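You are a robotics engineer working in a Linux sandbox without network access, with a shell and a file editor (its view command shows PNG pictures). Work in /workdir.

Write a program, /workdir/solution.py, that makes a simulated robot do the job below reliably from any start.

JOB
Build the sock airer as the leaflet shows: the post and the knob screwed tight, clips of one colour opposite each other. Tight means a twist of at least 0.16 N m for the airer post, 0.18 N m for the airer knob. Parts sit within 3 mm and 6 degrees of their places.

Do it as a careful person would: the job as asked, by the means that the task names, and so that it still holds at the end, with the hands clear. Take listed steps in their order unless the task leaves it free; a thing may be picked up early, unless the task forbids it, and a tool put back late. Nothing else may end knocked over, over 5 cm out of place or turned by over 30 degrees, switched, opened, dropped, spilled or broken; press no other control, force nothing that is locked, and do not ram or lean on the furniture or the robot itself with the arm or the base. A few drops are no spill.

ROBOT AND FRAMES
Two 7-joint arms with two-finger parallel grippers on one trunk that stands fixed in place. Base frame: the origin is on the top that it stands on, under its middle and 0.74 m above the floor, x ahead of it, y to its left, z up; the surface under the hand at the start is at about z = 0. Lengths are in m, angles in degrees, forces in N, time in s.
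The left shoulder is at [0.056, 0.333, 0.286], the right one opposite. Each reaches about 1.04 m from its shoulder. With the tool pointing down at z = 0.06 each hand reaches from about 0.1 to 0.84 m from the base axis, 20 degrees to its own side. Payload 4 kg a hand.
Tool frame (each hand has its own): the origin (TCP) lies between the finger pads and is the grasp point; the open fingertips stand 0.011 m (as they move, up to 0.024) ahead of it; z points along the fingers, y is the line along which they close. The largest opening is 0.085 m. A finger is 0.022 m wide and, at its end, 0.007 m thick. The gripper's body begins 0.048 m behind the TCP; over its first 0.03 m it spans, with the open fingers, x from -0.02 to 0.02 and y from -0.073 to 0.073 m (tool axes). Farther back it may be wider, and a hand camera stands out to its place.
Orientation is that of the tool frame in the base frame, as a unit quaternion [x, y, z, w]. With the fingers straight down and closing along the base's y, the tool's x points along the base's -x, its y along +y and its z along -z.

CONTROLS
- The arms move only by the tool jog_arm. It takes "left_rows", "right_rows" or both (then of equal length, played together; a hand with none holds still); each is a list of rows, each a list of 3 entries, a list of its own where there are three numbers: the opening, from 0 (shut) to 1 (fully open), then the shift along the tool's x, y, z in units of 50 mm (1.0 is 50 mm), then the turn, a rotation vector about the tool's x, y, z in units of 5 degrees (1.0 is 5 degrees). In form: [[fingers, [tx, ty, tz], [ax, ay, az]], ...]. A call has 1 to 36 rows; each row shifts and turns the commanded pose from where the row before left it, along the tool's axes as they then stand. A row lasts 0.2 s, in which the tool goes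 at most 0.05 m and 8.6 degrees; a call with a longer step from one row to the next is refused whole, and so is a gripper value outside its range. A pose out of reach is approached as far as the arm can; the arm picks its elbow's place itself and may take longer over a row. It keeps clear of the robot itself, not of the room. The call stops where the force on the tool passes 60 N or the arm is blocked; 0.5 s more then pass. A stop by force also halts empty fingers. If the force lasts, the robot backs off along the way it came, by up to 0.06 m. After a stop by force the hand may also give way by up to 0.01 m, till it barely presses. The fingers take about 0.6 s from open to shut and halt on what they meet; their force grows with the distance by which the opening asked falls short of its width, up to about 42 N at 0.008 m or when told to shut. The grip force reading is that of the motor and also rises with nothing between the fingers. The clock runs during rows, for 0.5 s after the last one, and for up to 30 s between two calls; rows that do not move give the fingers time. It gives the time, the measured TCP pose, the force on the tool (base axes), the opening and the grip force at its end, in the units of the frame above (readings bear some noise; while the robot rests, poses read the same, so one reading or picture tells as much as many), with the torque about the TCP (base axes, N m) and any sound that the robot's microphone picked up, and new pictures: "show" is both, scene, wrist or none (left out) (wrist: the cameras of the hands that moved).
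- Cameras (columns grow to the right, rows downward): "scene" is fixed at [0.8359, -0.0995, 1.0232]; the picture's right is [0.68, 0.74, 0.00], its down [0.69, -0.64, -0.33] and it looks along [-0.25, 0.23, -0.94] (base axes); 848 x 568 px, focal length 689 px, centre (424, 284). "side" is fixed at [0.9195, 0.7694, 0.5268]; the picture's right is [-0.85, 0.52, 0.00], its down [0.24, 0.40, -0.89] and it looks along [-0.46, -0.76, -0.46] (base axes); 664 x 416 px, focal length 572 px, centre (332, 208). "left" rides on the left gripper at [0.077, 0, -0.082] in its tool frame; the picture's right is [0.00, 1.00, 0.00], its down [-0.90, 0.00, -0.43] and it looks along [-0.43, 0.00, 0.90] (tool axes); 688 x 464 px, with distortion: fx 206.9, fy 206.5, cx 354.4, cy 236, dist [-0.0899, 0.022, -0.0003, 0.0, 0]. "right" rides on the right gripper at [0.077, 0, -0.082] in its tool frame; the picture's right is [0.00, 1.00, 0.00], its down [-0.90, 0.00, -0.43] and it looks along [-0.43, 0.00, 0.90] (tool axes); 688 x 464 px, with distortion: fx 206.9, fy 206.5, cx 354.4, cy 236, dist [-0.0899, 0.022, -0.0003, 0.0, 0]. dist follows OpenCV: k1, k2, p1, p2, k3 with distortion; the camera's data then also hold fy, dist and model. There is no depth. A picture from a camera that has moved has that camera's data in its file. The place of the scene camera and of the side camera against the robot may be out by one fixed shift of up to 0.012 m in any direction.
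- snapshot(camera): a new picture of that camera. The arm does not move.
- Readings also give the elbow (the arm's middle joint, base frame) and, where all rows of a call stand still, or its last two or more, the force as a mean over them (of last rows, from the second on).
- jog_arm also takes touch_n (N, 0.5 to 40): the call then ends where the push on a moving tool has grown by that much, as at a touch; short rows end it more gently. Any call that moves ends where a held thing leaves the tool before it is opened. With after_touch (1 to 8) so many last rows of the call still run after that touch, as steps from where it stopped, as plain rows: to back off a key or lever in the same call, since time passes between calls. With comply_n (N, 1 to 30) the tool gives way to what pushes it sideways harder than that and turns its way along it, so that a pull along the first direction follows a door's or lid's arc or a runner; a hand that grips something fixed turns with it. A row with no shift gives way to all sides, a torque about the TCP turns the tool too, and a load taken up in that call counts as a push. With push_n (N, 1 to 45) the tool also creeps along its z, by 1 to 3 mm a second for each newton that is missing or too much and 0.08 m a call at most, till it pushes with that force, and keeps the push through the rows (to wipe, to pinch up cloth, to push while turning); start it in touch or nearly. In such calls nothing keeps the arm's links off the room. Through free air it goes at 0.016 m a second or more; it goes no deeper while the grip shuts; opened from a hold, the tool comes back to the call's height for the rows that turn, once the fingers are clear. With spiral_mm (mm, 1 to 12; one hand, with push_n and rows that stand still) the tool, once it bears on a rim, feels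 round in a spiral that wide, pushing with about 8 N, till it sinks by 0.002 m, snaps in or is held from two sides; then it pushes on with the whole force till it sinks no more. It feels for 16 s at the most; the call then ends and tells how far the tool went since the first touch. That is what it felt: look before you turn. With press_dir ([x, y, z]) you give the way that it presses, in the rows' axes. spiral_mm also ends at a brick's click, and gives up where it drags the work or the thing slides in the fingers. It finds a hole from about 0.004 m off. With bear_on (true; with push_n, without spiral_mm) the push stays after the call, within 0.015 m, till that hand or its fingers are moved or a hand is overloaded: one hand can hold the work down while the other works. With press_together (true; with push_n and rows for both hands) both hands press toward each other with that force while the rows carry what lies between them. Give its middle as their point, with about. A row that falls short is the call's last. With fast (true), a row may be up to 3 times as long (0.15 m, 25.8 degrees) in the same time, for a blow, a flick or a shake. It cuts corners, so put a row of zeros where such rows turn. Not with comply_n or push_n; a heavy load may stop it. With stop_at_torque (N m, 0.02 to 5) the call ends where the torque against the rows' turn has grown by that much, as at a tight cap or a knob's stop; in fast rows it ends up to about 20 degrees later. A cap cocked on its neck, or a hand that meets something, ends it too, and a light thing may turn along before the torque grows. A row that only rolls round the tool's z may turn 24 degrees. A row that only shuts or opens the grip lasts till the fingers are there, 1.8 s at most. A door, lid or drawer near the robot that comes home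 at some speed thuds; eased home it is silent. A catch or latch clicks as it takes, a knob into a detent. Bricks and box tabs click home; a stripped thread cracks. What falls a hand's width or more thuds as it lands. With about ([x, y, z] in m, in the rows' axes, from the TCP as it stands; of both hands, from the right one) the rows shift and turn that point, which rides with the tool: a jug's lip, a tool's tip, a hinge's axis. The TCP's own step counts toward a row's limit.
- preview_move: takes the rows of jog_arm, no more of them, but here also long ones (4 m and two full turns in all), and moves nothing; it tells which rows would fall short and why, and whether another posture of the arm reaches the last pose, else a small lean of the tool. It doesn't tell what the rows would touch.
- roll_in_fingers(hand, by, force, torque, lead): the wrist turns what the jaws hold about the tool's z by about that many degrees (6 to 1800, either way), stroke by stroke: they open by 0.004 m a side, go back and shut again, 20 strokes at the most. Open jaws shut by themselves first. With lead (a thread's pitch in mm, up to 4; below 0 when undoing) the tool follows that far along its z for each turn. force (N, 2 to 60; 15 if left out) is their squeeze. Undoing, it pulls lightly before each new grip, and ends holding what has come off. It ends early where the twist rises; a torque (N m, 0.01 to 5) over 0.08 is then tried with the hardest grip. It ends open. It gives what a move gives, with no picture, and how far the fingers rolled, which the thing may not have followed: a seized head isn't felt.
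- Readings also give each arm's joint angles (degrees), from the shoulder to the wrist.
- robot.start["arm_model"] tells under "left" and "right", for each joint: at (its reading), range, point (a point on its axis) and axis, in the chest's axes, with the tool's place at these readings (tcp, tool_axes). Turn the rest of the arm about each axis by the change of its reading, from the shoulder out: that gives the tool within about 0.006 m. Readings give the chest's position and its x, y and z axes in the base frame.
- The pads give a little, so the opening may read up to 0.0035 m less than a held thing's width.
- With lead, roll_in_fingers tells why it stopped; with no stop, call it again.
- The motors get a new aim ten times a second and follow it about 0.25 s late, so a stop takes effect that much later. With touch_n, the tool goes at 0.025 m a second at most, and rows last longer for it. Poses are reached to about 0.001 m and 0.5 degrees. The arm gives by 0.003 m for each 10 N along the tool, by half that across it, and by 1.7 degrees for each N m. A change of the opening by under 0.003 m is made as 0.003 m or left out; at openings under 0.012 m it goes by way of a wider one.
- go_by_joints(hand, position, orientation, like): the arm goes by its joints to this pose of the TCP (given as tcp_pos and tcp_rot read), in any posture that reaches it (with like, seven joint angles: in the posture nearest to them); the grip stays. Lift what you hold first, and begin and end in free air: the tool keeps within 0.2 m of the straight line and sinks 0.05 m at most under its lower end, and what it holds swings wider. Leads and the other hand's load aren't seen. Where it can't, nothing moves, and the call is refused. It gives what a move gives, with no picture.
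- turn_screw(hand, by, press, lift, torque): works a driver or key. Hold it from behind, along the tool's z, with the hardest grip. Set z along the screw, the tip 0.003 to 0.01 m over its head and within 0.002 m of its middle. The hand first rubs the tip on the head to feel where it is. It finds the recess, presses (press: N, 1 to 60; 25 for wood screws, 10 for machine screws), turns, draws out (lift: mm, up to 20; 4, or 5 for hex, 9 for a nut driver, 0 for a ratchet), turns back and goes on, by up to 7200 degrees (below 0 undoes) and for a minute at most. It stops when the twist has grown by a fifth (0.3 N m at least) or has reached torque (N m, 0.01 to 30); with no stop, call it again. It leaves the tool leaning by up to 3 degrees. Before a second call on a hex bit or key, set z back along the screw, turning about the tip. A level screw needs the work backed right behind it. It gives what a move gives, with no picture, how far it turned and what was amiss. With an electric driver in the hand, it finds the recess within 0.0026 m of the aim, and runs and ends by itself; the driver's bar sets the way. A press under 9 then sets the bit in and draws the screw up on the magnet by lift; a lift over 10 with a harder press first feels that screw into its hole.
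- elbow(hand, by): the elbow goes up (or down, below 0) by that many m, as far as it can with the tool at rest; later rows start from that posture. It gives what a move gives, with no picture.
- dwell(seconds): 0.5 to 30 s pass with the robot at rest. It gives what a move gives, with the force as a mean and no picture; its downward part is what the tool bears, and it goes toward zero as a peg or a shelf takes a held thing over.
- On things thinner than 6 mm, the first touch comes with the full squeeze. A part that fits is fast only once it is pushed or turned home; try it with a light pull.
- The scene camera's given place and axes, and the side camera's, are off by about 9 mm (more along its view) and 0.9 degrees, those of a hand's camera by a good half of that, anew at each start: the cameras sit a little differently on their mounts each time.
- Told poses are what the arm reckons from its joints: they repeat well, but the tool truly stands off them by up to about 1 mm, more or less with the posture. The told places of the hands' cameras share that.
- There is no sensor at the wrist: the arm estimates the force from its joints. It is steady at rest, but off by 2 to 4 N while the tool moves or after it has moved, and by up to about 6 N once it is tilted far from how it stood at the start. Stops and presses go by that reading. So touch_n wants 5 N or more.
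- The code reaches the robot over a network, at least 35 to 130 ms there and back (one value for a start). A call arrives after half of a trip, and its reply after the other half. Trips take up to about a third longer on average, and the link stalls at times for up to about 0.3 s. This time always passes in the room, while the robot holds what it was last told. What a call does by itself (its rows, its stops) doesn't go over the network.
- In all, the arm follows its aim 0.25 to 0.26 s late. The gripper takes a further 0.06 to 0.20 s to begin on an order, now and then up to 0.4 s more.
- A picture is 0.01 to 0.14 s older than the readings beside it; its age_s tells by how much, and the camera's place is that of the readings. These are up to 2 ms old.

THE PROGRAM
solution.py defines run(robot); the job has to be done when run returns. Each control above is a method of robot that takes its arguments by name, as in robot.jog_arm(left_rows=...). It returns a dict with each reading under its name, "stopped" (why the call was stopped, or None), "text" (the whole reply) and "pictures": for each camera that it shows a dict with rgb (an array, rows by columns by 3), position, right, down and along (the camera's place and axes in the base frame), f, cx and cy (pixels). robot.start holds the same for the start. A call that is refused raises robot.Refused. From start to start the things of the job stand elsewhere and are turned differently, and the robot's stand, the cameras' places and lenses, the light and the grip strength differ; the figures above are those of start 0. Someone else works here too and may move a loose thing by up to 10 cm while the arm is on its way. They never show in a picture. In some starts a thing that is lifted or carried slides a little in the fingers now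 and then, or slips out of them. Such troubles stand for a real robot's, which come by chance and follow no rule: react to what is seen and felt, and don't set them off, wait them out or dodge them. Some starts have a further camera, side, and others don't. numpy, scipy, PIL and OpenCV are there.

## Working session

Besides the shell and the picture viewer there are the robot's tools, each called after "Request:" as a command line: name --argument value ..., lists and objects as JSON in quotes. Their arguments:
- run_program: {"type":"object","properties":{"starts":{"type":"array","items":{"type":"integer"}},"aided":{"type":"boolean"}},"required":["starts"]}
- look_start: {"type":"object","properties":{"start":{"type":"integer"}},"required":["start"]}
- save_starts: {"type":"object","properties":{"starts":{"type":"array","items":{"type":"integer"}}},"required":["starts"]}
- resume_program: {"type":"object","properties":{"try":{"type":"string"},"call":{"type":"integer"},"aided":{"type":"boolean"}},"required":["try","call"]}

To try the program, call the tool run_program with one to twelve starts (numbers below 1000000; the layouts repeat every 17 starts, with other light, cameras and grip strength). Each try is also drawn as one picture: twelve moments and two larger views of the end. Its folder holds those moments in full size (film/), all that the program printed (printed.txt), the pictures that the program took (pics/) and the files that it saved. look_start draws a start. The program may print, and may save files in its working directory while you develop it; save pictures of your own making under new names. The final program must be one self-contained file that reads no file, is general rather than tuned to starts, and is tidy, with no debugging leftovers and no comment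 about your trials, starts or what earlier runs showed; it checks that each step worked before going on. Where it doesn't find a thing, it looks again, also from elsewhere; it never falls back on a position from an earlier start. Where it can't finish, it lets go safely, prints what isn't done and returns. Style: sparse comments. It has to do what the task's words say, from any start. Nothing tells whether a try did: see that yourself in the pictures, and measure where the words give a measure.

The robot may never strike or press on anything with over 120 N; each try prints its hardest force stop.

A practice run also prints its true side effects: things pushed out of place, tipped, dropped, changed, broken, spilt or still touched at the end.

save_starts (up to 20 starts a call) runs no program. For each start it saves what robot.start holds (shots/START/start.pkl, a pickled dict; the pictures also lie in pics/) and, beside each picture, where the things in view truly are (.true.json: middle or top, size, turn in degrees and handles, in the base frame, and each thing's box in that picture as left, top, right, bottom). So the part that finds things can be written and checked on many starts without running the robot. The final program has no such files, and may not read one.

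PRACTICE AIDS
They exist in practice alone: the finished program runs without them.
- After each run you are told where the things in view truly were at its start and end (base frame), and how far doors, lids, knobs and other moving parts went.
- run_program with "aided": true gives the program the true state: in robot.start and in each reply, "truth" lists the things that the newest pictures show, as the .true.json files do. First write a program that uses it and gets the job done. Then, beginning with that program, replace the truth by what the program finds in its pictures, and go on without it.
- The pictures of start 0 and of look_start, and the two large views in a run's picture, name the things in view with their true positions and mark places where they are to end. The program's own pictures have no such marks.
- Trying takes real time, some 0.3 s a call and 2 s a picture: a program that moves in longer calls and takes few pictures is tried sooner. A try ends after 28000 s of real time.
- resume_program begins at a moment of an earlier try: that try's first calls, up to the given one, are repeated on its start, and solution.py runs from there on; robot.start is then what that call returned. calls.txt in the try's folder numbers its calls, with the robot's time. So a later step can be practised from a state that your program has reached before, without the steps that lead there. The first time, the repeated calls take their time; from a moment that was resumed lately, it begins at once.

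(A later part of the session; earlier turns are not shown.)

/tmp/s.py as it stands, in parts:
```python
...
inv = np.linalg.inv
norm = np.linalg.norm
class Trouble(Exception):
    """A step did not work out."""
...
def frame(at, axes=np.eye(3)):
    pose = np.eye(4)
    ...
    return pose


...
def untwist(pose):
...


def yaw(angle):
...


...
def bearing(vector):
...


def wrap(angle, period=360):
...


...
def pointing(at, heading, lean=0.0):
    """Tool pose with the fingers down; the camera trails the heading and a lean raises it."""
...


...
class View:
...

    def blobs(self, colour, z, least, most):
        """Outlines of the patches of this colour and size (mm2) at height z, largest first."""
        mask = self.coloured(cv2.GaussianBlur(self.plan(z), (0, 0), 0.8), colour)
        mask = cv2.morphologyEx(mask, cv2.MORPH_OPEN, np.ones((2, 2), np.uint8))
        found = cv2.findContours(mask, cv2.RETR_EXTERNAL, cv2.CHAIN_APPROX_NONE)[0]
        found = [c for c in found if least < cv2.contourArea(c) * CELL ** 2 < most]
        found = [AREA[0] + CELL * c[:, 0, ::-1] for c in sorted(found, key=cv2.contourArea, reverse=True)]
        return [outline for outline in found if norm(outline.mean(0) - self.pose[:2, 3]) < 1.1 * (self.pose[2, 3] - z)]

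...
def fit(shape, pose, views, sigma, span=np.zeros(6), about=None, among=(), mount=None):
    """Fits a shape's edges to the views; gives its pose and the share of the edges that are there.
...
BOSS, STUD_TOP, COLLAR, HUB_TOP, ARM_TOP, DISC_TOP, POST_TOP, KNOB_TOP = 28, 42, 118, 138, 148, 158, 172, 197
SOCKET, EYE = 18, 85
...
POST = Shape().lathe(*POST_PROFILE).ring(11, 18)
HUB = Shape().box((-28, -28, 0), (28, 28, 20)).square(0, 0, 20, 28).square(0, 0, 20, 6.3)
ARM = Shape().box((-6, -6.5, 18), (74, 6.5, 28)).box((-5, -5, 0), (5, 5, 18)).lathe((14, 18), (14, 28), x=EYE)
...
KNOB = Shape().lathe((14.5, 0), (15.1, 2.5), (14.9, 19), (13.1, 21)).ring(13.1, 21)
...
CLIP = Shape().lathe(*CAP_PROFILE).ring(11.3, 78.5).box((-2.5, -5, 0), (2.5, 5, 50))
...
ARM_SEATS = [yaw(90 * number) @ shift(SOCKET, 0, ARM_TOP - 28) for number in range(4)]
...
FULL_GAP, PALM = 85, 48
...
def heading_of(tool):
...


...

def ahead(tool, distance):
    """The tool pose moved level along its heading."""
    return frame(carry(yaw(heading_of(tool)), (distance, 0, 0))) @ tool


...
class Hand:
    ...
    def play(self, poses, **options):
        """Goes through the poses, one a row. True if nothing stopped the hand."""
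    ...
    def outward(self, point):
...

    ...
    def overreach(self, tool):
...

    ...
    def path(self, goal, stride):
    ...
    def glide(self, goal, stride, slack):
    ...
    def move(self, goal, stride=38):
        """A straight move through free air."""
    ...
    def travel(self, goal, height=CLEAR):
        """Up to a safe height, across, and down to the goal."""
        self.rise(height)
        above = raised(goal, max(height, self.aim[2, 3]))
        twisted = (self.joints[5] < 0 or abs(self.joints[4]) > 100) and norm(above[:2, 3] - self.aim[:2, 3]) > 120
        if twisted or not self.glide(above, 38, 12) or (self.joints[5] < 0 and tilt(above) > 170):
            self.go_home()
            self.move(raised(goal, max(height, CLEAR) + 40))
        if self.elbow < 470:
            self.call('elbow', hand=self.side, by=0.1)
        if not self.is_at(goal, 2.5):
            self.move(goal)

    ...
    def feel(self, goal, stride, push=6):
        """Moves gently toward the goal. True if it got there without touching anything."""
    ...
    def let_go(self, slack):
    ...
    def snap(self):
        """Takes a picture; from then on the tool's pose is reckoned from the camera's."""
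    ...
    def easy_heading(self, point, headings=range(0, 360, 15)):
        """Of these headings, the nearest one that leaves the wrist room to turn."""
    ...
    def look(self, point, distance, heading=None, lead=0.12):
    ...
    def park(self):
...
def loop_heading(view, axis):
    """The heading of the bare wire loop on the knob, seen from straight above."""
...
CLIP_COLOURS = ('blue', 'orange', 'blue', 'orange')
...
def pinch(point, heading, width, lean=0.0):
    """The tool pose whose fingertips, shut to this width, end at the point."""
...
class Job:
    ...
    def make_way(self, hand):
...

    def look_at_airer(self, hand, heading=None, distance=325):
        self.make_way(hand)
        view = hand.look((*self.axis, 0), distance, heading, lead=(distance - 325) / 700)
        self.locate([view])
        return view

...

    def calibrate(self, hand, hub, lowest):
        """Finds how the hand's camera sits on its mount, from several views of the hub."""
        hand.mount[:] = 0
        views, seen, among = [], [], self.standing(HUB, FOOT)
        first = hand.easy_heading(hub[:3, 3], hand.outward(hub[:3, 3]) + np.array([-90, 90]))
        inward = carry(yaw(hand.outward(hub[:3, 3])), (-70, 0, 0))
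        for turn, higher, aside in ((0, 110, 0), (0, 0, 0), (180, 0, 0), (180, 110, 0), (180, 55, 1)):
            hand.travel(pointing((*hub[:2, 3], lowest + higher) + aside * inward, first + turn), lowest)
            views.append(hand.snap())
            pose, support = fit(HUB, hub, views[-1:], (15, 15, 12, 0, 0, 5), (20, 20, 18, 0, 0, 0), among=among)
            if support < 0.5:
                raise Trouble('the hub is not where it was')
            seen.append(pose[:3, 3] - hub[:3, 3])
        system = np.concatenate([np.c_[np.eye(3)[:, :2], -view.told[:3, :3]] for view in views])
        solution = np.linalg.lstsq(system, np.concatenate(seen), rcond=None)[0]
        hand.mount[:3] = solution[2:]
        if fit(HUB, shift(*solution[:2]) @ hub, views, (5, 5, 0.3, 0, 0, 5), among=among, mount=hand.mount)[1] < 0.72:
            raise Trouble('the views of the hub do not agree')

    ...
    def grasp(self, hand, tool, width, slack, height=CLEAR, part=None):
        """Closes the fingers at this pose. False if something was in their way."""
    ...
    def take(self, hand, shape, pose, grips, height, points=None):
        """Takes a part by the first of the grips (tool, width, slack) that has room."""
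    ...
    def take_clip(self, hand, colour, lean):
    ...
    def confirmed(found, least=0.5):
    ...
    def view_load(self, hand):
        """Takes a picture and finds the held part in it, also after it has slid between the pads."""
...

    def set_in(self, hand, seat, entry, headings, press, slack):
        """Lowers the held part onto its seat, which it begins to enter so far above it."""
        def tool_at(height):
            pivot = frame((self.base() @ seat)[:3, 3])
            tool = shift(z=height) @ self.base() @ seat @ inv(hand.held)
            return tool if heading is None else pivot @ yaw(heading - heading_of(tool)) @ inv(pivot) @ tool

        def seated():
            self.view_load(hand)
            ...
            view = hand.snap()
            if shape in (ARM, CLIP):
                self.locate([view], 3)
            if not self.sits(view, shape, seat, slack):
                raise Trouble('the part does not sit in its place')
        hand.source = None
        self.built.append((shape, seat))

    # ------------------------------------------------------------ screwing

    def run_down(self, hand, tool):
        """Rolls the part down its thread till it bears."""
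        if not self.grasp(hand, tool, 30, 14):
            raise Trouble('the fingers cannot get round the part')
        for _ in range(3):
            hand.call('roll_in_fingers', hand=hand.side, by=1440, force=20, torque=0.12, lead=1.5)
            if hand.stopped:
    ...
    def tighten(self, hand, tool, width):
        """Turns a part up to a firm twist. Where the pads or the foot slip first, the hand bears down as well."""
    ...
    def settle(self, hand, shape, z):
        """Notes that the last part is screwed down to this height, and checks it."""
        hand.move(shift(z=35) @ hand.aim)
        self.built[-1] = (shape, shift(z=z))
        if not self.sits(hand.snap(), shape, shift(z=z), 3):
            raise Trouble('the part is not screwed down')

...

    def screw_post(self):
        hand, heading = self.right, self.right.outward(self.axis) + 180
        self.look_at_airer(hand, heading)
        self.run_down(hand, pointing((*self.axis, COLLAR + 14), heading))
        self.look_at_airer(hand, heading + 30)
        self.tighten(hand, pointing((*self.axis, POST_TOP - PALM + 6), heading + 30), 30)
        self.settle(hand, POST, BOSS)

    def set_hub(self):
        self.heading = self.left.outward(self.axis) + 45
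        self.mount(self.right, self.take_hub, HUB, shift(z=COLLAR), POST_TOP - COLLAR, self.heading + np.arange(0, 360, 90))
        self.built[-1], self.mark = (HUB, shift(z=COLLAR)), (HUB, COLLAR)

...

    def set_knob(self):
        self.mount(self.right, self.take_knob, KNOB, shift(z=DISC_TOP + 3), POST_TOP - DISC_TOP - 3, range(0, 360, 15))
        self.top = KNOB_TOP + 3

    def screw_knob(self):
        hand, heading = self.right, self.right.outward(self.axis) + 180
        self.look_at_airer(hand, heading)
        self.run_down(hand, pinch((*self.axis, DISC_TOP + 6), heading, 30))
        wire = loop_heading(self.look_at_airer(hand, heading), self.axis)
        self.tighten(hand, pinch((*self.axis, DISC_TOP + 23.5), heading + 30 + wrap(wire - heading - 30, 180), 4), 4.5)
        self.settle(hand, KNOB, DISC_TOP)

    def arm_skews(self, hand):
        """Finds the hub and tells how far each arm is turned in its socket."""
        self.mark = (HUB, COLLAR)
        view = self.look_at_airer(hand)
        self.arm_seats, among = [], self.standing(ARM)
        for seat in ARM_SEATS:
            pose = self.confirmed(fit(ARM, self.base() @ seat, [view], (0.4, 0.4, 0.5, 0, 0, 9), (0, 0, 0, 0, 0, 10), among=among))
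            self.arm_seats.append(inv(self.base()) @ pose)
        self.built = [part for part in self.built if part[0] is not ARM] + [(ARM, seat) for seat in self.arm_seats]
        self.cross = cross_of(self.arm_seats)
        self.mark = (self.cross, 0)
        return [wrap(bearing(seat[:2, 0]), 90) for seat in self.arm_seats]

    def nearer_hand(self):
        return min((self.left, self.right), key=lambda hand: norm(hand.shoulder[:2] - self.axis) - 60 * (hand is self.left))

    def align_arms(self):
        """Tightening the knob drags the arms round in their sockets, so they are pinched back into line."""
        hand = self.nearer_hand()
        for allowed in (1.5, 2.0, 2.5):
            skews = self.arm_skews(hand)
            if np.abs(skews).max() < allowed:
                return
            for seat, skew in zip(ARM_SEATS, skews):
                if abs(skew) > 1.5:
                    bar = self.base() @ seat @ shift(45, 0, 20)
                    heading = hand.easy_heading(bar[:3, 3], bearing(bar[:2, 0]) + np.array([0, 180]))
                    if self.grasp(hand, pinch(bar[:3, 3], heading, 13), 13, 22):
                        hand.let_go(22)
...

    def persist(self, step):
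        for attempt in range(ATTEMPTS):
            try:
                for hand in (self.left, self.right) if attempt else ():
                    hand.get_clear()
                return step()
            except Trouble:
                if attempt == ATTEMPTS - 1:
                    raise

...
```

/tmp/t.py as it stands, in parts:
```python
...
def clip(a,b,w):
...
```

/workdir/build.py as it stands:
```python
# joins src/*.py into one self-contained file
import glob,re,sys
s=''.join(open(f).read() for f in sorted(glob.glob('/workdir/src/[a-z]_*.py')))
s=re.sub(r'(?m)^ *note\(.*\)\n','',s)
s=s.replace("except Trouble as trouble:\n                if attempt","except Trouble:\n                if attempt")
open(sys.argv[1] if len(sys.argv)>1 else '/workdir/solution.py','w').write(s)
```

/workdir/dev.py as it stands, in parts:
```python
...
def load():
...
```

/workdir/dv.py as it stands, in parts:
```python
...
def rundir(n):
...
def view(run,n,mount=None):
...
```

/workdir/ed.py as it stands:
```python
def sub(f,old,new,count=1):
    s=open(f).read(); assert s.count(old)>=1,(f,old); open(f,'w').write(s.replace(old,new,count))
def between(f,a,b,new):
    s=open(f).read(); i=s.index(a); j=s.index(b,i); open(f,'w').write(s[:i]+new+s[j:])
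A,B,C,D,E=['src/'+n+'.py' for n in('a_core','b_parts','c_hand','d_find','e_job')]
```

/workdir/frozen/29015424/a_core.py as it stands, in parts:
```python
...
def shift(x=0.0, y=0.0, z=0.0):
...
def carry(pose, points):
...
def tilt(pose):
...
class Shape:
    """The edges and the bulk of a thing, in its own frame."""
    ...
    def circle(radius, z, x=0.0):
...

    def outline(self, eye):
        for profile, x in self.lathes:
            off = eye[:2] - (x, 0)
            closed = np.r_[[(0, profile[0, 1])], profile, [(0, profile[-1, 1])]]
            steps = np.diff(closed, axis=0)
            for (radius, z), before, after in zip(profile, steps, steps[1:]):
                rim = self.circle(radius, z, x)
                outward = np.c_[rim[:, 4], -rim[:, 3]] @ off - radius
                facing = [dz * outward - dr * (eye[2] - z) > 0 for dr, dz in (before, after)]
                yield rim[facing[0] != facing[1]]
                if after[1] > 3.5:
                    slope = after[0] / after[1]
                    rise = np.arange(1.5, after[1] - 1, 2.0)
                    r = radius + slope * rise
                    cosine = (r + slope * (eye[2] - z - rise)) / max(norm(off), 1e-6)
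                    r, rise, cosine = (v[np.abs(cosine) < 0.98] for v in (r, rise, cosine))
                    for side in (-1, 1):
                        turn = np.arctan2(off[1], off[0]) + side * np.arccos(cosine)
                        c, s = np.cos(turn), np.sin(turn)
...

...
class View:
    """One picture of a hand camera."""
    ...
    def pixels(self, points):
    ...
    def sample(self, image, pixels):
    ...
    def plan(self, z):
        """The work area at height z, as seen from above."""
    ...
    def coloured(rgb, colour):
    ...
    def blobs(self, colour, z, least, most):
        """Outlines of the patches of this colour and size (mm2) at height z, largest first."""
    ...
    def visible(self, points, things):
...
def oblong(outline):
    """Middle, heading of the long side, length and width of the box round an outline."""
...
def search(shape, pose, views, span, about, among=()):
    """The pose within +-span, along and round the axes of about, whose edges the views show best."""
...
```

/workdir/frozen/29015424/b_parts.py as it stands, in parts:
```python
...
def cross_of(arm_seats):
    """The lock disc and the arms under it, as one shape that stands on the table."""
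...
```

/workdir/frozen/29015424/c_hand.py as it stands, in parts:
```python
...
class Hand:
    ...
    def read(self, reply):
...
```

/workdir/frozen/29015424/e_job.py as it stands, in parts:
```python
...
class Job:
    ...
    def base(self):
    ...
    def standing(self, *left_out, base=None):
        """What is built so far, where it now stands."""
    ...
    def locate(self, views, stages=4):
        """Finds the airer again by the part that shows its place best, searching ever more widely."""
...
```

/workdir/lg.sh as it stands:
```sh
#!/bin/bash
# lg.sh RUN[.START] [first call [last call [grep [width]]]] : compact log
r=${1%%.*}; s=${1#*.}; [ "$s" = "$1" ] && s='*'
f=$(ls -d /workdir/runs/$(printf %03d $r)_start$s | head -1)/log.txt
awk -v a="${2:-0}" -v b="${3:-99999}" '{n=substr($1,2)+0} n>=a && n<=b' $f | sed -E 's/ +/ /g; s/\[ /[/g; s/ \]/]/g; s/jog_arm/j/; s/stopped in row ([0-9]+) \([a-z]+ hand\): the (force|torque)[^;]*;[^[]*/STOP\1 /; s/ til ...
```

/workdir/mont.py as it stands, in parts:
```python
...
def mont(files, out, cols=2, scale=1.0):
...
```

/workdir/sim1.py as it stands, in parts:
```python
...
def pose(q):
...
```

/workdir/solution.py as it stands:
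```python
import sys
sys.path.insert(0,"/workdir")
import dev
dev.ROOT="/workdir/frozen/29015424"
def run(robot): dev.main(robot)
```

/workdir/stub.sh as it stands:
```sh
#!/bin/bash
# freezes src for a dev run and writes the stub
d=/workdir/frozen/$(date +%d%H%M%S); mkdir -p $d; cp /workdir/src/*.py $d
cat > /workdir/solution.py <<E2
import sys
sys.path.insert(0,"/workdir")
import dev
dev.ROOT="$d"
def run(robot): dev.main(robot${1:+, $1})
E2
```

```bash
cd /workdir && cat > t_sits.py <<'E'
from dv import *
import re,collections
def state(run,i):
    d=pickle.load(open(f'{rundir(run)}/ck_{i}.pkl','rb'))['job']
    j=Job.__new__(Job); j.__dict__.update({k:v for k,v in d.items() if k!='hands'}); j.built=[(globals()[n],p) for n,p in d['built']]
    j.cross=cross_of(j.arm_seats); j.mark=(globals().get(d['mark'][0]) if d['mark'][0]!='CROSS' else j.cross,d['mark'][1]); return j
def steps(run):
    out={}
    for l in open(rundir(run)+'/log.txt'):
        m=re.search(r'p(\d+)\] STEP (\d+)',l)
        if m: out[int(m.group(2))]=int(m.group(1))
    return out
def sup(j,v,shape,seat):
    w=j.base()@seat; p,s=fit(shape,w,[v],(1,1,3,1.5,1.5,5),(2,2,0,0,0,4),among=j.standing(shape)); return round(s,2),round(p[2,3]-w[2,3],1),round(tilt(p),1)
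if __name__=='__main__':
  R=collections.defaultdict(list)
  for run in sys.argv[1:]:
    S=steps(run)
    def T(name,i,n,shape,seats):
        if i not in S: return
        j=state(run,i); v=view(run,n(S))
        try: j.locate([v],2)
        except Trouble: return
        for seat in seats(j): R[name].append(sup(j,v,shape,seat))
    T('post absent',1,lambda S:S[1]+1,POST,lambda j:[shift(z=33)])
    T('post present',2,lambda S:S[2]+1,POST,lambda j:[shift(z=33)])
    T('hub absent',3,lambda S:S[3]-1,HUB,lambda j:[shift(z=COLLAR)])
    T('hub present',4,lambda S:S[4]+1,HUB,lambda j:[shift(z=COLLAR)])
    T('arm absent',5,lambda S:S[4]+1,ARM,lambda j:ARM_SEATS)
    T('disc absent',5,lambda S:S[4]+1,DISC,lambda j:[shift(z=148.7)])
    T('knob present',11,lambda S:S[11]+1,KNOB,lambda j:[shift(z=161)])
    T('knob absent',10,lambda S:S[10],KNOB,lambda j:[shift(z=161)])
    T('arm present',11,lambda S:S[11]+1,ARM,lambda j:ARM_SEATS)
    T('clip absent',13,lambda S:S[12]+1,CLIP,lambda j:[s@shift(EYE,0,28-66) for s in j.arm_seats])
    T('clip present',17,lambda S:S[17]+1,CLIP,lambda j:[p for s,p in j.built if s is CLIP])
  for k,v in R.items():
    v=np.array(v); print(k,len(v),'support',np.percentile(v[:,0],[0,10,50,90,100]),'dz',np.percentile(v[:,1],[0,50,100]),'tilt',v[:,2].max())
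E
python3 t_sits.py 33.22 33.23 33.26 33.27 33.29 33.33 33.47 33.24 33.37 33.45 32.18 32.19 32.20 32.21 32.25 32.30 32.32
```

```text
post absent 17 support [0.18 0.2  0.37 0.45 0.51] dz [-1.1 -0.1  0.1] tilt 1.6
post present 17 support [0.69 0.8  0.83 0.87 0.89] dz [-2.  -0.7  3.3] tilt 1.2
hub absent 17 support [0.11 0.13 0.16 0.2  0.22] dz [-0.3  0.4  2.4] tilt 0.4
hub present 17 support [0.82 0.87 0.92 0.94 0.96] dz [-2.9 -2.  -0.7] tilt 0.5
arm absent 68 support [0.07 0.1  0.16 0.2  0.32] dz [-2.4 -0.1  3.9] tilt 1.6
disc absent 17 support [0.21 0.25 0.28 0.33 0.41] dz [-7.8 -5.2 -2.7] tilt 0.3
knob present 14 support [0.53 0.54 0.59 0.67 0.7 ] dz [-0.3  0.2  0.6] tilt 0.4
knob absent 14 support [0.2  0.21 0.25 0.29 0.31] dz [-4.6  -2.85 -1.6 ] tilt 1.0
arm present 56 support [0.8  0.88 0.93 0.97 1.  ] dz [-3.6  -1.95 -0.7 ] tilt 1.2
clip absent 52 support [0.   0.   0.73 0.82 0.85] dz [-4.2  -2.75  3.2 ] tilt 2.4
clip present 52 support [0.   0.   0.86 0.95 1.  ] dz [-2.4  0.   1.9] tilt 0.9
```

```bash
cd /workdir && python3 - <<'E'
from dv import *
v=view('33.47',114)
im=np.clip(v.rgb,0,255).astype(np.uint8)[:,:,::-1]
P=v.plan(160); m=View.coloured(cv2.GaussianBlur(P,(0,0),.8),'orange')
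print([ (oblong(b)[0],cv2.contourArea(b.astype(np.float32))) for b in v.blobs('orange',160,50,5000)], v.pose[:3,3])
print([(x['name'],x['centre']) for x in v.truth if 'clip' in x['name']])
pl=np.clip(P,0,255).astype(np.uint8)[:,:,::-1].copy(); pl2=pl.copy(); pl2[m>0]=(255,0,255)
mont([cv2.resize(im,None,fx=1.2,fy=1.2),cv2.resize(np.vstack([pl[:,200:550],pl2[:,200:550]]),None,fx=1,fy=1)],'view/a.png',2)
E
```

```text
[(array([557.25,   5.  ]), 526.5), (array([ 508.59, -182.9 ]), 117.0)] [524.3  -60.75 384.67]
[('orange sock clip', [0.555, 0.004, 0.121]), ('blue sock clip', [0.43, -0.071, 0.121]), ('orange sock clip', [0.505, -0.197, 0.121]), ('blue sock clip', [0.631, -0.121, 0.121])]
```

View /workdir/view/a.png

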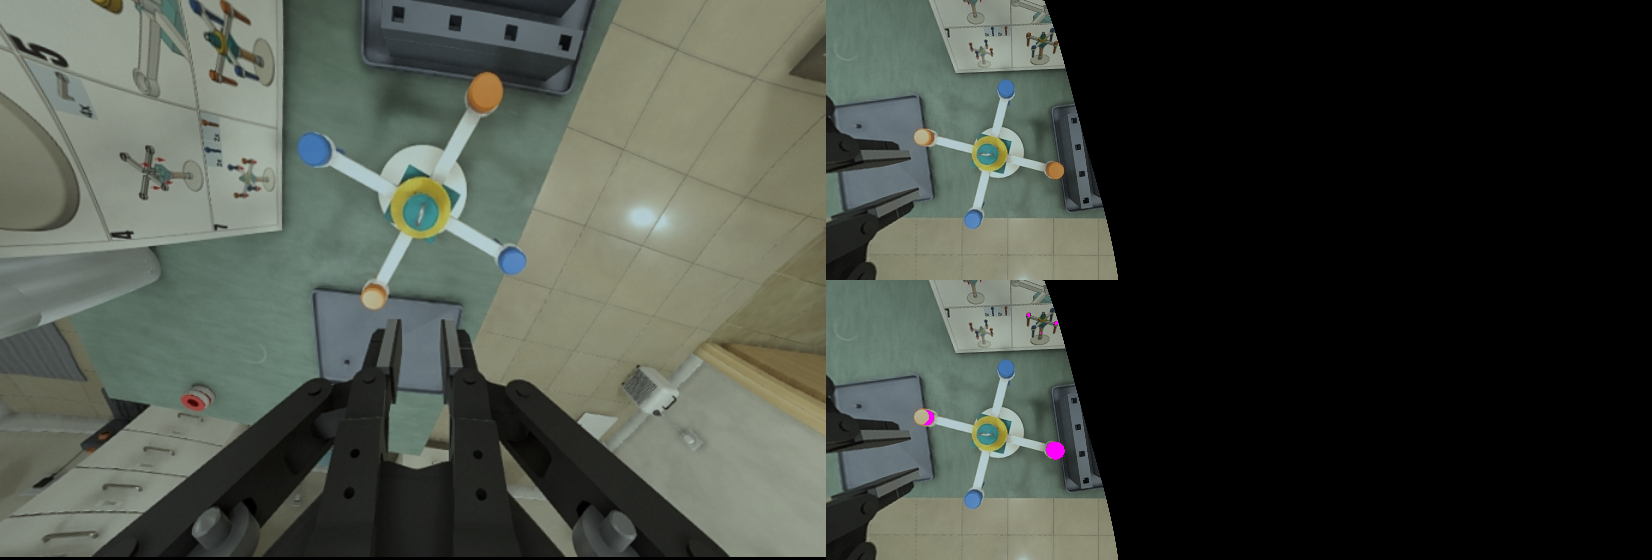

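```bash
cd /workdir && cat > t_tint.py <<'E'
from t_sits import *
def tint(v,pose,among):
    pts=carry(pose,np.concatenate([Shape.circle(r,78.3)[:,:3] for r in (4,8,10)]))
    vis=v.visible(pts,among)
    if vis.mean()<.5: return None
    rgb=v.sample(v.rgb,v.pixels(pts[vis])[None])[0]
    t=(rgb[:,0]-rgb[:,2])/(rgb[:,0]+rgb[:,2]); return np.percentile(t,[25,75]).round(2)
R=collections.defaultdict(list)
for run in sys.argv[1:]:
    S=steps(run)
    if 17 not in S: continue
    j=state(run,13); v=view(run,S[12]+1); j.locate([v],2)
    for s in j.arm_seats: R['absent'].append(tint(v,j.base()@s@shift(EYE,0,-38),j.standing()))
    for n in range(4):
        j=state(run,14+n); v=view(run,S[14+n]); j.locate([v],2)
        R['close '+CLIP_COLOURS[n]].append(tint(v,j.base()@j.built[-1][1],j.standing(CLIP)))
        R['close sup'].append(sup(j,v,CLIP,j.built[-1][1])[:2])
    j=state(run,17); v=view(run,S[17]+1); j.locate([v],2)
    for s,c in zip(j.arm_seats,CLIP_COLOURS): R[c].append(tint(v,j.base()@s@shift(EYE,0,-38),j.standing(CLIP)))
for k,v in R.items():
    a=np.array([x for x in v if x is not None]); print(k,len(v),len(a),'q25',np.percentile(a[:,0],[0,10,50,90,100]),'q75',np.percentile(a[:,1],[0,10,50,90,100]))
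E
python3 t_tint.py 33.23 33.26 33.27 33.29 33.33 33.47 32.18 32.19 32.20 32.21 32.25 32.30 32.32
python3 - <<'E'
import glob,re,collections,numpy as np
S=collections.defaultdict(list)
for d in sorted(glob.glob('/workdir/runs/03[23]_*')):
    L=open(d+'/log.txt').read().split('\n')
    for i,l in enumerate(L):
        if ('STEP' in l or 'does not sit' in l) and ' fit ' in L[i-1]:
            m=re.search(r'fit (\w+) \[([\d, ]+)\] (\S+) .*tilt (\S+) .* d \[(.*)\]',L[i-1])
            S[m.group(1)].append((float(m.group(3)),float(m.group(5).split()[2]),float(m.group(4))))
for k,v in S.items():
    v=np.array(v); print(k,len(v),'sup',np.sort(v[:,0])[:6],np.median(v[:,0]),'dz',np.percentile(v[:,1],[0,5,50,95,100]).round(1),'tilt',v[:,2].max())
E
```

```text
absent 52 39 q25 [-0.1  -0.08 -0.03 -0.01  0.  ] q75 [-0.03 -0.02  0.01  0.07  0.09]
close blue 26 26 q25 [-0.47 -0.46 -0.43 -0.41 -0.4 ] q75 [-0.45 -0.44 -0.41 -0.4  -0.38]
close sup 52 52 q25 [0.5  0.72 0.84 0.92 0.96] q75 [-2.4  -1.6  -0.05  0.9   1.4 ]
close orange 26 26 q25 [0.34 0.42 0.47 0.54 0.6 ] q75 [0.4  0.46 0.51 0.56 0.63]
blue 26 26 q25 [-0.49 -0.48 -0.43 -0.27 -0.25] q75 [-0.48 -0.47 -0.4  -0.24 -0.23]
orange 26 13 q25 [0.07 0.19 0.43 0.49 0.51] q75 [0.13 0.23 0.46 0.52 0.54]
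HUB 54 sup [0.86 0.87 0.88 0.88 0.89 0.89] 0.925 dz [-0.8 -0.2 -0.   0.2  0.5] tilt 0.71
POST 36 sup [0.28 0.47 0.65 0.7  0.71 0.72] 0.81 dz [-1.7 -1.5 -0.6  0.5  2.1] tilt 1.99
ARM 65 sup [0.12 0.78 0.81 0.82 0.82 0.82] 0.89 dz [-5.7 -4.1 -0.8  0.3  2.8] tilt 3.69
DISC 14 sup [0.92 0.93 0.93 0.95 0.95 0.96] 0.97 dz [-0.3  0.   1.   1.3  1.4] tilt 1.41
KNOB 29 sup [0.36 0.44 0.47 0.54 0.55 0.56] 0.67 dz [-3.  -2.2 -0.2  0.7  0.9] tilt 1.41
CLIP 53 sup [0.5  0.6  0.63 0.63 0.65 0.66] 0.82 dz [-2.4 -1.6  0.8  3.9  4.4] tilt 1.27
```

```bash
cd /workdir && for s in 22 26 23; do echo == $s; ./lg.sh 33.$s 0 9999 'STEP (9|1[0-2]) '; python3 yaws.py 33.$s 60 83; done; ./lg.sh 33.22 395 428 ' j |roll' 200
```

```text
== 22
[323 t569 p65] STEP 9 setting the lock disc
[359 t624 p72] STEP 10 setting the knob
[394 t672 p79] STEP 11 screwing the knob tight
[422 t802 p82] STEP 12 lining up the arms
60 foot 156 z21 post -70 z100 hub -174 z128 disc 103 z9 knob 94 z23 arms [(0, 132), (0, 132), (0, 132)]
62 foot 156 z21 post -70 z100 hub -174 z128 disc 103 z9 knob 94 z23 arms [(0, 132), (0, 209), (0, 132), (0, 132)]
63 foot 156 z21 post -70 z100 hub -174 z128 disc 103 z9 knob 94 z23 arms [(0, 132), (0, 158), (0, 132), (0, 132)]
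64 foot 156 z21 post -70 z100 hub -174 z128 disc 103 z9 knob 94 z23 arms [(0, 132), (0, 134), (0, 132), (0, 132)]
65 foot 156 z21 post -70 z100 hub -174 z128 disc 103 z9 knob 94 z23 arms [(0, 132), (0, 132), (0, 132), (0, 132)]
69 foot 156 z21 post -70 z100 hub -174 z128 disc 141 z200 knob 94 z23 arms [(0, 132), (0, 132), (0, 132), (0, 132)]
70 foot 156 z21 post -70 z100 hub -174 z128 disc 141 z182 knob 94 z23 arms [(0, 132), (0, 132), (0, 132), (0, 132)]
71 foot 156 z21 post -70 z100 hub -174 z128 disc 141 z154 knob 94 z23 arms [(0, 133), (0, 133), (0, 133), (0, 133)]
72 foot 156 z21 post -70 z100 hub -174 z128 disc 141 z154 knob 94 z23 arms [(0, 132), (0, 132), (0, 132), (0, 132)]
76 foot 156 z21 post -70 z100 hub -174 z128 disc 141 z154 knob 117 z213 arms [(0, 132), (0, 132), (0, 132), (0, 132)]
77 foot 156 z21 post -70 z100 hub -174 z128 disc 141 z154 knob 118 z198 arms [(0, 132), (0, 132), (0, 132), (0, 132)]
78 foot 156 z21 post -70 z100 hub -174 z128 disc 141 z154 knob 118 z181 arms [(0, 132), (0, 132), (0, 132), (0, 132)]
79 foot 156 z21 post -70 z100 hub -174 z128 disc 141 z154 knob 117 z181 arms [(0, 132), (0, 132), (0, 132), (0, 132)]
81 foot 155 z21 post -71 z100 hub -175 z128 disc 125 z153 knob 121 z177 arms [(-6, 134), (-4, 134), (-4, 134), (-6, 134)]
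82 foot 155 z21 post -72 z100 hub 176 z128 disc 116 z153 knob 95 z177 arms [(-5, 134), (-5, 134), (-3, 134), (-5, 134)]
== 26
[305 t538 p60] STEP 9 setting the lock disc
[341 t592 p67] STEP 10 setting the knob
[376 t641 p74] STEP 11 screwing the knob tight
[404 t774 p77] STEP 12 lining up the arms
60 foot -103 z21 post -70 z100 hub -173 z128 disc -104 z9 knob 90 z23 arms [(0, 132), (0, 132), (0, 132), (0, 132)]
64 foot -103 z21 post -70 z100 hub -173 z128 disc -116 z201 knob 90 z23 arms [(0, 132), (0, 132), (0, 132), (0, 132)]
65 foot -103 z21 post -70 z100 hub -173 z128 disc -116 z182 knob 90 z23 arms [(0, 132), (0, 132), (0, 132), (0, 132)]
66 foot -103 z21 post -70 z100 hub -173 z128 disc -116 z153 knob 90 z23 arms [(0, 133), (0, 134), (0, 133), (0, 133)]
67 foot -103 z21 post -70 z100 hub -173 z128 disc -115 z154 knob 90 z23 arms [(0, 132), (0, 132), (0, 132), (0, 132)]
71 foot -103 z21 post -70 z100 hub -173 z128 disc -115 z154 knob 124 z215 arms [(0, 132), (0, 132), (0, 132), (0, 132)]
72 foot -103 z21 post -70 z100 hub -173 z128 disc -115 z154 knob 124 z198 arms [(0, 132), (0, 132), (0, 132), (0, 132)]
73 foot -103 z21 post -70 z100 hub -173 z128 disc -115 z154 knob 124 z181 arms [(0, 132), (0, 132), (0, 132), (0, 132)]
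76 foot -103 z21 post -70 z100 hub -173 z128 disc -127 z153 knob 124 z177 arms [(-1, 134), (-3, 134), (-2, 134), (-3, 134)]
77 foot -103 z21 post -70 z100 hub -174 z128 disc -128 z153 knob 99 z177 arms [(0, 134), (-2, 134), (-1, 134), (-2, 134)]
79 foot -103 z21 post -68 z100 hub -172 z128 disc -126 z153 knob 101 z177 arms [(0, 134), (-2, 134), (-2, 134), (-2, 134)]
80 foot -103 z21 post -66 z100 hub -170 z128 disc -124 z153 knob 103 z177 arms [(0, 134), (-2, 134), (-1, 134), (-2, 134)]
== 23
[310 t576 p60] STEP 9 setting the lock disc
[349 t636 p68] STEP 10 setting the knob
[384 t686 p75] STEP 11 screwing the knob tight
[412 t818 p78] STEP 12 lining up the arms
60 foot 165 z21 post -84 z100 hub 11 z128 disc -31 z9 knob 90 z23 arms [(0, 132), (0, 132), (0, 132), (0, 132)]
64 foot 165 z21 post -84 z100 hub 11 z128 disc 39 z200 knob 90 z23 arms [(0, 132), (0, 132), (0, 132), (0, 132)]
65 foot 165 z21 post -84 z100 hub 11 z128 disc 40 z182 knob 90 z23 arms [(0, 132), (0, 132), (0, 132), (0, 132)]
67 foot 165 z21 post -84 z100 hub 11 z128 disc 39 z153 knob 90 z23 arms [(0, 134), (0, 134), (0, 134), (0, 134)]
68 foot 165 z21 post -84 z100 hub 11 z128 disc 40 z154 knob 90 z23 arms [(0, 132), (0, 132), (0, 132), (0, 132)]
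72 foot 165 z21 post -84 z100 hub 11 z128 disc 40 z154 knob 128 z216 arms [(0, 132), (0, 132), (0, 132), (0, 132)]
73 foot 165 z21 post -84 z100 hub 11 z128 disc 40 z154 knob 129 z196 arms [(0, 132), (0, 132), (0, 132), (0, 132)]
74 foot 164 z21 post -84 z100 hub 11 z128 disc 39 z154 knob 128 z181 arms [(0, 132), (0, 132), (0, 132), (0, 132)]
77 foot 164 z21 post -84 z100 hub 10 z128 disc 30 z153 knob 132 z177 arms [(0, 134), (0, 134), (0, 134), (-1, 134)]
78 foot 145 z21 post -104 z100 hub -10 z128 disc 10 z153 knob 89 z177 arms [(0, 134), (1, 134), (0, 134), (-1, 134)]
[395 t674 p79] j r 4 [455.4 -39.5 248.1] F [0.6, 0.8, -0.6] Tz -0.03 w 44.00 q [31 28 -8 81 4 71 -3] 
[396 t675 p79] j r 2 [455.1 -39. 242.9] F [-0.1, -0.4, -1.1] Tz 0.06 w 44.00 q [31 28 -8 82 4 71 -3] 
[399 t677 p80] j r 2 [455.2 -39. 243.1] F [0.2, -0.3, -1.0] Tz 0.05 w 44.00 q [31 28 -8 82 4 71 -3] 
[400 t679 p80] j r 4 [516. 7.3 243.] F [-0.4, -0.8, -0.2] Tz -0.03 w 44.00 q [32 39 -8 63 5 79 -2] 
[401 t680 p80] j r 2 [515.4 7.5 215.6] F [-0.6, -0.8, -1.5] Tz -0.05 w 44.00 q [32 40 -8 67 5 74 -2] 
[402 t682 p80] j r 10 {'touch_n': 7} [515.3 7.7 187.1] F [-0.5, -0.7, -0.5] Tz 0.00 w 44.00 q [32 41 -8 70 5 70 -3] 
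[403 t684 p80] j r 2 [515.2 8. 187.3] F [-0.9, -0.3, -0.3] Tz -0.06 w 29.60 q [32 41 -8 70 5 70 -2] 
[404 t746 p80] roll_in_fingers r 0 {'by': 1440, 'force': 20, 'torque': 0.12, 'lead': 1.5} [515.8 8.2 184.6] F [0.4, -0.1, -1.7] Tz -0.16 w 44.40 q [55 43 37 72 -25 72 -172] 
[405 t772 p80] roll_in_fingers r 0 {'by': 1440, 'force': 20, 'torque': 0.12, 'lead': 1.5} [515. 8.4 184.3] F [-1.5, 0.5, -1.4] Tz -0.11 w 43.50 q [47 41 19 71 -13 70 -108] the twist at the wrist rose 
[406 t773 p80] j r 2 [515. 8.4 184.2] F [-1.5, 0.3, -1.4] Tz -0.13 w 43.50 q [47 41 19 71 -13 70 -108] 
[407 t775 p80] j r 4 [515.1 8.7 209.2] F [-0.3, -0.5, -2.2] Tz -0.11 w 43.50 q [47 40 19 69 -12 73 -108] 
[408 t776 p80] j r 2 [515.2 8.4 235.3] F [0.6, 0.0, -1.1] Tz -0.01 w 43.50 q [47 39 20 66 -12 77 -108] 
[409 t780 p80] j r 16 [454.7 -39.6 242.8] F [-0.4, 0.2, -1.3] Tz -0.19 w 43.50 q [31 28 -8 82 4 70 -2] 
[412 t782 p81] j r 2 [454.7 -39.5 242.5] F [-0.5, 0.2, -1.4] Tz -0.17 w 20.40 q [31 28 -8 82 4 70 -3] 
[413 t785 p81] j r 12 [516.3 9.6 242.3] F [-1.2, 0.1, -1.9] Tz 0.01 w 20.40 q [24 41 -27 62 18 80 74] 
[414 t786 p81] j r 2 [516.6 9.6 234.1] F [-0.7, 0.0, 0.6] Tz 0.11 w 20.40 q [24 42 -27 63 18 79 73] 
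[415 t789 p81] j r 10 {'touch_n': 7} [516. 9.4 205.4] F [-0.4, 0.2, -0.1] Tz 0.00 w 20.40 q [24 43 -26 67 18 75 73] 
[416 t790 p81] j r 2 [515.2 8.9 205.3] F [-2.4, -1.1, 0.5] Tz -0.06 w 4.10 q [24 43 -26 67 18 75 73] 
[417 t797 p81] j r 30 {'stop_at_torque': 0.55} [515.6 9.2 205.3] F [-1.9, -0.4, -0.1] Tz 0.34 w 4.40 q [26 42 -20 67 14 74 48] STOP20 
[418 t798 p81] j r 2 [515.6 9.2 205.2] F [-0.4, -0.3, -0.4] Tz -0.01 w 20.70 q [27 42 -20 67 14 74 48] 
[419 t800 p81] j r 4 [515.3 9.2 230.4] F [-0.8, 0.4, -1.7] Tz 0.01 w 20.70 q [27 41 -20 64 13 78 48] 
[420 t800 p81] j r 2 [515.4 9.1 265.4] F [-0.1, -0.5, -0.4] Tz 0.00 w 20.70 q [27 40 -20 59 13 83 49] 
[423 t803 p82] j r 2 [515.5 8.8 279.5] F [-0.8, -0.4, -1.2] Tz 0.00 w 20.70 q [27 39 -20 57 13 86 49] 
[424 t806 p82] j r 15 [451.5 -491.5 280.9] F [-0.9, -0.7, -0.5] Tz -0.10 w 20.70 q [-22 17 1 91 0 72 53] 
[425 t810 p82] j l 12 [516.6 85.5 280.9] F [0.1, -0.1, -0.1] Tz -0.06 w 20.70 q [24 30 -7 71 4 80 59] 
[426 t811 p82] j l 2 [516.5 85.9 244.3] F [0.0, -0.1, -0.2] Tz 0.18 w 20.70 q [25 32 -6 75 3 74 59] 
```

```bash
cd /workdir && cp -r src src_v3 && cat > /tmp/e1.py <<'E'
import sys; sys.path.insert(0,'/workdir')
from ed import *
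sub(C,'''def ahead(tool, distance):
    """The tool pose moved level along its heading."""
    return frame(carry(yaw(heading_of(tool)), (distance, 0, 0))) @ tool''','''def ahead(tool, distance, aside=0):
    """The tool pose moved level, along and across its heading."""
    return frame(carry(yaw(heading_of(tool)), (distance, aside, 0))) @ tool''')
sub(C,'''        twisted = (self.joints[5] < 0 or abs(self.joints[4]) > 100) and norm(above[:2, 3] - self.aim[:2, 3]) > 120
        if twisted or not self.glide(above, 38, 12) or (self.joints[5] < 0 and tilt(above) > 170):
''','''        twisted = (self.joints[5] < 0 or abs(self.joints[4]) > 100) and norm(above[:2, 3] - self.aim[:2, 3]) > 120
        if (twisted and not self.load) or not self.glide(above, 38, 12) or (self.joints[5] < 0 and tilt(above) > 170):
''')
sub(A,'''    def blobs(self''','''    def share(self, colour, points):
        """How many of these points show this colour, from 0 to 1."""
        return np.mean(self.coloured(self.sample(self.rgb, self.pixels(points)[None]), colour) > 0)

    def blobs(self''')
between(E,'    def look_at_airer(','    def calibrate(','''    def look_at_airer(self, hand, heading=None, aside=(0, 0), distance=325):
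        self.make_way(hand)
        view = hand.look((*self.axis + aside, 0), distance, heading, lead=0)
        self.locate([view])
        return view

    def refit(self, view, shape, seat):
        """How far above its seat a part is seen, how it leans, and the share of its edges that are there."""
        wanted = self.base() @ seat
        pose, support = fit(shape, wanted, [view], (1, 1, 3, 1.5, 1.5, 5), (2, 2, 0, 0, 0, 4), among=self.standing(shape))
        return pose[2, 3] - wanted[2, 3], tilt(pose), support

    def sits(self, hand, shape, seat, colour):
        """Looks from two places whether a part is on its seat. The small ones are told by their colour."""
        for aside in ((0, 0), (-60, 0)):
            view = self.look_at_airer(hand, None, carry(yaw(self.heading), seat[:3, 3])[:2] / 2 + aside, 345)
            rise, lean, support = self.refit(view, shape, seat)
            if colour:
                support = view.share(colour, carry(self.base() @ seat, Shape.circle(8.5, shape.lathes[0][0][-1, 1])[:, :3]))
            note('sits', rise, lean, support)
            if support > 0.58 and abs(rise) < 8 and lean < 6:
                return True
        return False

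''')
between(E,'    def set_in(','    # ------------------------------------------------------------ screwing','''    def follow(self, views, leaning):
        """Finds the airer from all views. Unless the hand hides it, the last one must show it where it was."""
        axis = self.axis
        if not leaning:
            self.locate(views[-1:], 2)
            if norm(self.axis - axis) > 6:
                raise Trouble('the airer has moved')
        self.axis, heading = axis, self.heading  # the hub turns freely, so only the last view tells its heading
        self.locate(views, 1)
        self.heading = heading

    def set_in(self, hand, seat, entry, headings, press, slack):
        """Lowers the held part onto its seat, which it begins to enter so far above it."""
        def tool_at(height):
            pivot = frame((self.base() @ seat)[:3, 3])
            tool = shift(z=height) @ self.base() @ seat @ inv(hand.held)
            return tool if heading is None else pivot @ yaw(heading - heading_of(tool)) @ inv(pivot) @ tool

        def shortfall():
            self.view_load(hand)
            note('depth', hand.pose[2, 3] - tool_at(0)[2, 3], hand.pose[:2, 3] - tool_at(0)[:2, 3], tilt(hand.pose @ hand.held))
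            return hand.pose[2, 3] - tool_at(0)[2, 3]

        leaning, over = tilt(inv(hand.held)) < 138, max(entry, self.top - seat[2, 3]) + 18
        heading = None if headings is None else hand.easy_heading(self.axis, headings)
        if heading is not None and leaning:
            for heading in np.sign(hand.shoulder[1]) * np.array([70, 85, 100]):
                if not hand.overreach(shift(30) @ tool_at(over)):
                    break
        views = []
        for offset in ((120, 75), (120, -75)) if leaning else ((77, 0),):
            hand.travel(ahead(tool_at(over), *offset), tool_at(over)[2, 3])
            views.append(self.view_load(hand))
            self.locate(views[-1:])
        hand.move(tool_at(over), 25)
        if over > entry + 30:
            hand.move(tool_at(entry + 18), 12)
        for _ in range(3):
            if not hand.feel(tool_at(entry + 5), 1.2):
                hand.move(shift(z=6) @ hand.aim, 3)
            self.follow(views + [self.view_load(hand)], leaning)
            off = untwist(inv(tool_at(entry + 5) @ hand.held) @ hand.pose @ hand.held)
            note('off', off)
            if norm(off[:2]) < 1.2 and norm(off[3:]) < 1.5:
                break
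        hand.feel(tool_at(entry + 3), 0.25)
        if hand.feel(tool_at(entry - 4), 0.4):
            hand.feel(tool_at(-press), 1.2)
        short = shortfall()
        if press > 0 and slack < short < entry + 3:
            hand.play([hand.aim] * 5, push_n=8, spiral_mm=2.5, press_dir=(-hand.pose[2, :3]).tolist())
            note('spiral', hand.stopped)
            short = shortfall()
        if not -3.3 < short <= slack:
            hand.move(shift(z=entry + 8 - short) @ hand.aim, 5)
            raise Trouble('the part does not go in')

    def mount(self, hand, take, shape, seat, entry, headings=None, colour=None, press=5, slack=3):
        """Fetches a part, sets it on the airer and makes sure that it sits there."""
        if hand.load or hand.source is None or not self.sits(hand, shape, seat, colour):
            if not hand.load:
                take(hand)
            self.set_in(hand, seat, entry, headings, press, slack)
            hand.let_go(8 if shape is ARM else 14)
            if not self.sits(hand, shape, seat, colour):
                raise Trouble('the part does not sit in its place')
        hand.source = None
        self.built.append((shape, seat))

''')
sub(E,'''        if not self.sits(hand.snap(), shape, shift(z=z), 3):''','''        if self.refit(hand.snap(), shape, shift(z=z))[0] > 2.5:''')
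between(E,'    def screw_post(','    def set_hub(','''    def run_post_down(self):
        heading = self.right.outward(self.axis) + 180
        self.look_at_airer(self.right, heading)
        self.run_down(self.right, pointing((*self.axis, COLLAR + 14), heading))

    def tighten_post(self):
        hand, heading = self.right, self.right.outward(self.axis) + 210
        self.look_at_airer(hand, heading)
        self.tighten(hand, pointing((*self.axis, POST_TOP - PALM + 6), heading), 30)
        self.settle(hand, POST, BOSS)

''')
between(E,'    def set_knob(','    def persist(','''    def set_knob(self):
        self.mount(self.right, self.take_knob, KNOB, shift(z=DISC_TOP + 3), POST_TOP - DISC_TOP - 3, range(0, 360, 15), 'teal')
        self.top = KNOB_TOP + 3

    def run_knob_down(self):
        heading = self.right.outward(self.axis) + 180
        self.look_at_airer(self.right, heading)
        self.run_down(self.right, pinch((*self.axis, DISC_TOP + 6), heading, 30))

    def tighten_knob(self):
        hand, heading = self.right, self.right.outward(self.axis) + 210
        wire = loop_heading(self.look_at_airer(hand, heading), self.axis)
        self.tighten(hand, pinch((*self.axis, DISC_TOP + 23.5), heading + wrap(wire - heading, 180), 4), 4.5)
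        self.settle(hand, KNOB, DISC_TOP)

    def arm_skews(self, hand):
        """Finds the hub and tells how far each arm is turned in its socket."""
        self.mark = (HUB, COLLAR)
        view = self.look_at_airer(hand)
        arm_seats, among = [], self.standing(ARM)
        for seat in ARM_SEATS:
            pose = self.confirmed(fit(ARM, self.base() @ seat, [view], (0.4, 0.4, 0.5, 0, 0, 9), (0, 0, 0, 0, 0, 10), among=among))
            arm_seats.append(inv(self.base()) @ pose)
        self.built = [part for part in self.built if part[0] is not ARM] + [(ARM, seat) for seat in arm_seats]
        self.arm_seats, self.cross = arm_seats, cross_of(arm_seats)
        self.mark = (self.cross, 0)
        note('skews', np.array([wrap(bearing(seat[:2, 0]), 90) for seat in arm_seats]), self.axis, self.heading)
        return [wrap(bearing(seat[:2, 0]), 90) for seat in arm_seats]

    def align_arms(self):
        """The knob can drag the arms round in their sockets; they are pinched back before it is tight."""
        hand = min((self.left, self.right), key=lambda hand: norm(hand.shoulder[:2] - self.axis))
        skews = self.arm_skews(self.right)
        for allowed in (1.5, 2.0, 2.5):
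            if np.abs(skews).max() < allowed:
                break
            if hand is self.left:
                self.look_at_airer(hand)
            for seat, skew in zip(ARM_SEATS, skews):
                if abs(skew) > 1.5:
                    bar = self.base() @ seat @ shift(45, 0, 20)
                    heading = hand.easy_heading(bar[:3, 3], bearing(bar[:2, 0]) + np.array([0, 180]))
                    if self.grasp(hand, pinch(bar[:3, 3], heading, 13), 13, 22):
                        hand.let_go(22)
            skews = self.arm_skews(hand)

    def clip_seat(self, number):
        return self.arm_seats[number] @ shift(EYE, 0, 28 - 66)

    def set_clip(self, number):
        hand, seat, colour = self.left, self.clip_seat(number), CLIP_COLOURS[number]
        cap = carry(self.base() @ seat, (0, 0, 67 + 76))
        facing = hand.outward(cap) + 180
        lean = next((lean for lean in (0, 10, 20) if not hand.overreach(pinch(cap, facing, 26, lean))), 30)
        self.mount(hand, lambda hand: self.take_clip(hand, colour, lean), CLIP, seat, 66,
                   facing + np.array([0] if lean else [-60, 0, 60]), colour, press=-1, slack=7)

    def finish(self):
        for number, colour in enumerate(CLIP_COLOURS[:3]):
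            if not self.sits(self.left, CLIP, self.clip_seat(number), colour):
                raise Trouble(f'one of the {colour} clips is no longer in its eye')
        self.left.park()

    def steps(self):
        return [('finding the parts', self.prepare_right),
                ('setting the post on the foot', self.set_post),
                ('screwing the post down', self.run_post_down),
                ('tightening the post', self.tighten_post),
                ('setting the hub', self.set_hub),
                ('finding the hub again', self.prepare_left),
                *((f'setting arm {n + 1}', partial(self.set_arm, n)) for n in range(4)),
                ('setting the lock disc', self.set_disc),
                ('setting the knob', self.set_knob),
                ('screwing the knob down', self.run_knob_down),
                ('lining up the arms', self.align_arms),
                ('tightening the knob', self.tighten_knob),
                ('finding the eyes', partial(self.arm_skews, self.left)),
                *((f'hanging clip {n + 1}', partial(self.set_clip, n)) for n in range(4)),
                ('the last check', self.finish)]

''')
E
python3 /tmp/e1.py && python3 build.py /tmp/s.py && python3 -m pyflakes /tmp/s.py 2>&1 | head; python3 -c "import ast;ast.parse(open('/tmp/s.py').read())"; awk 'length>125' /tmp/s.py | wc -l
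```

```text
python3.13: No module named pyflakes
5
```

```bash
cd /workdir && cat > /tmp/e2.py <<'E'
import sys; sys.path.insert(0,'/workdir')
from ed import *
sub(A,'''    def outline(self, eye):''','''    def crown(self, radius):
        """Points round the top of the round body."""
        return self.circle(radius, self.lathes[0][0][-1, 1])[:, :3]

    def outline(self, eye):''')
between(E,'    def look_at_airer(','    def calibrate(','''    def look_at_airer(self, hand, heading=None):
        self.make_way(hand)
        view = hand.look((*self.axis, 0), 325, heading, lead=0)
        self.locate([view])
        return view

    def refit(self, view, shape, seat):
        """How far above its seat a part is seen, how it leans, and the share of its edges that are there."""
        wanted = self.base() @ seat
        pose, support = fit(shape, wanted, [view], (1, 1, 3, 1.5, 1.5, 5), (2, 2, 0, 0, 0, 8), among=self.standing(shape))
        return pose[2, 3] - wanted[2, 3], tilt(pose), support

    def sits(self, hand, shape, seat, colour):
        """Looks from two places whether a part is on its seat. The small ones are told by their colour."""
        self.make_way(hand)
        for aside in (0, 70):
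            middle = carry(self.base(), seat[:3, 3] * (0.5, 0.5, 0)) + carry(yaw(heading_of(hand.pose)), (0, aside, 0))
            view = hand.look(middle, 345, lead=0)
            view.screens.append((shape, self.base() @ seat))
            self.locate([view])
            view.screens.pop()
            rise, lean, support = self.refit(view, shape, seat)
            if colour:
                support = view.share(colour, carry(self.base() @ seat, shape.crown(8.5)))
            note('sits', rise, lean, support)
            if support > 0.58 and abs(rise) < 8 and lean < 6:
                return True
        return False

''')
E
python3 /tmp/e2.py && cat > t_share.py <<'E'
from t_sits import *
R=collections.defaultdict(list)
for run in sys.argv[1:]:
    S=steps(run)
    if 12 not in S: continue
    j=state(run,11); v=view(run,S[11]+1); j.locate([v],2); R['knob'].append(v.share('teal',carry(j.base()@shift(z=161),KNOB.crown(8.5))))
    j=state(run,10); v=view(run,S[10]); j.locate([v],2); R['noknob'].append(v.share('teal',carry(j.base()@shift(z=161),KNOB.crown(8.5))))
    if 17 not in S: continue
    j=state(run,17); v=view(run,S[17]+1); j.locate([v],2)
    for s,c in zip(j.arm_seats,CLIP_COLOURS): R[c].append(v.share(c,carry(j.base()@s@shift(EYE,0,-38),CLIP.crown(8.5))))
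for k,v in R.items(): print(k,np.sort(v).round(2))
E
python3 t_share.py 33.22 33.23 33.26 33.27 33.29 33.33 33.47 32.18 32.19 32.20 32.21 32.25 32.30 32.32
```

```text
knob [0.82 0.85 0.85 0.85 0.85 0.85 0.85 0.88 0.88 0.88 0.88 0.88 0.88 0.88]
noknob [0. 0. 0. 0. 0. 0. 0. 0. 0. 0. 0. 0. 0. 0.]
blue [0.59 0.85 0.97 1.   1.   1.   1.   1.   1.   1.   1.   1.   1.   1.   1.   1.   1.   1.   1.   1.   1.   1.   1.   1.   1.   1.  ]
orange [0.   0.   0.   0.   0.   0.   0.   0.   0.   0.   0.   0.   0.   0.   0.32 0.82 1.   1.   1.   1.   1.   1.   1.   1.   1.   1.  ]
```

```bash
cd /workdir && ./stub.sh
```

```text
(no output)
```

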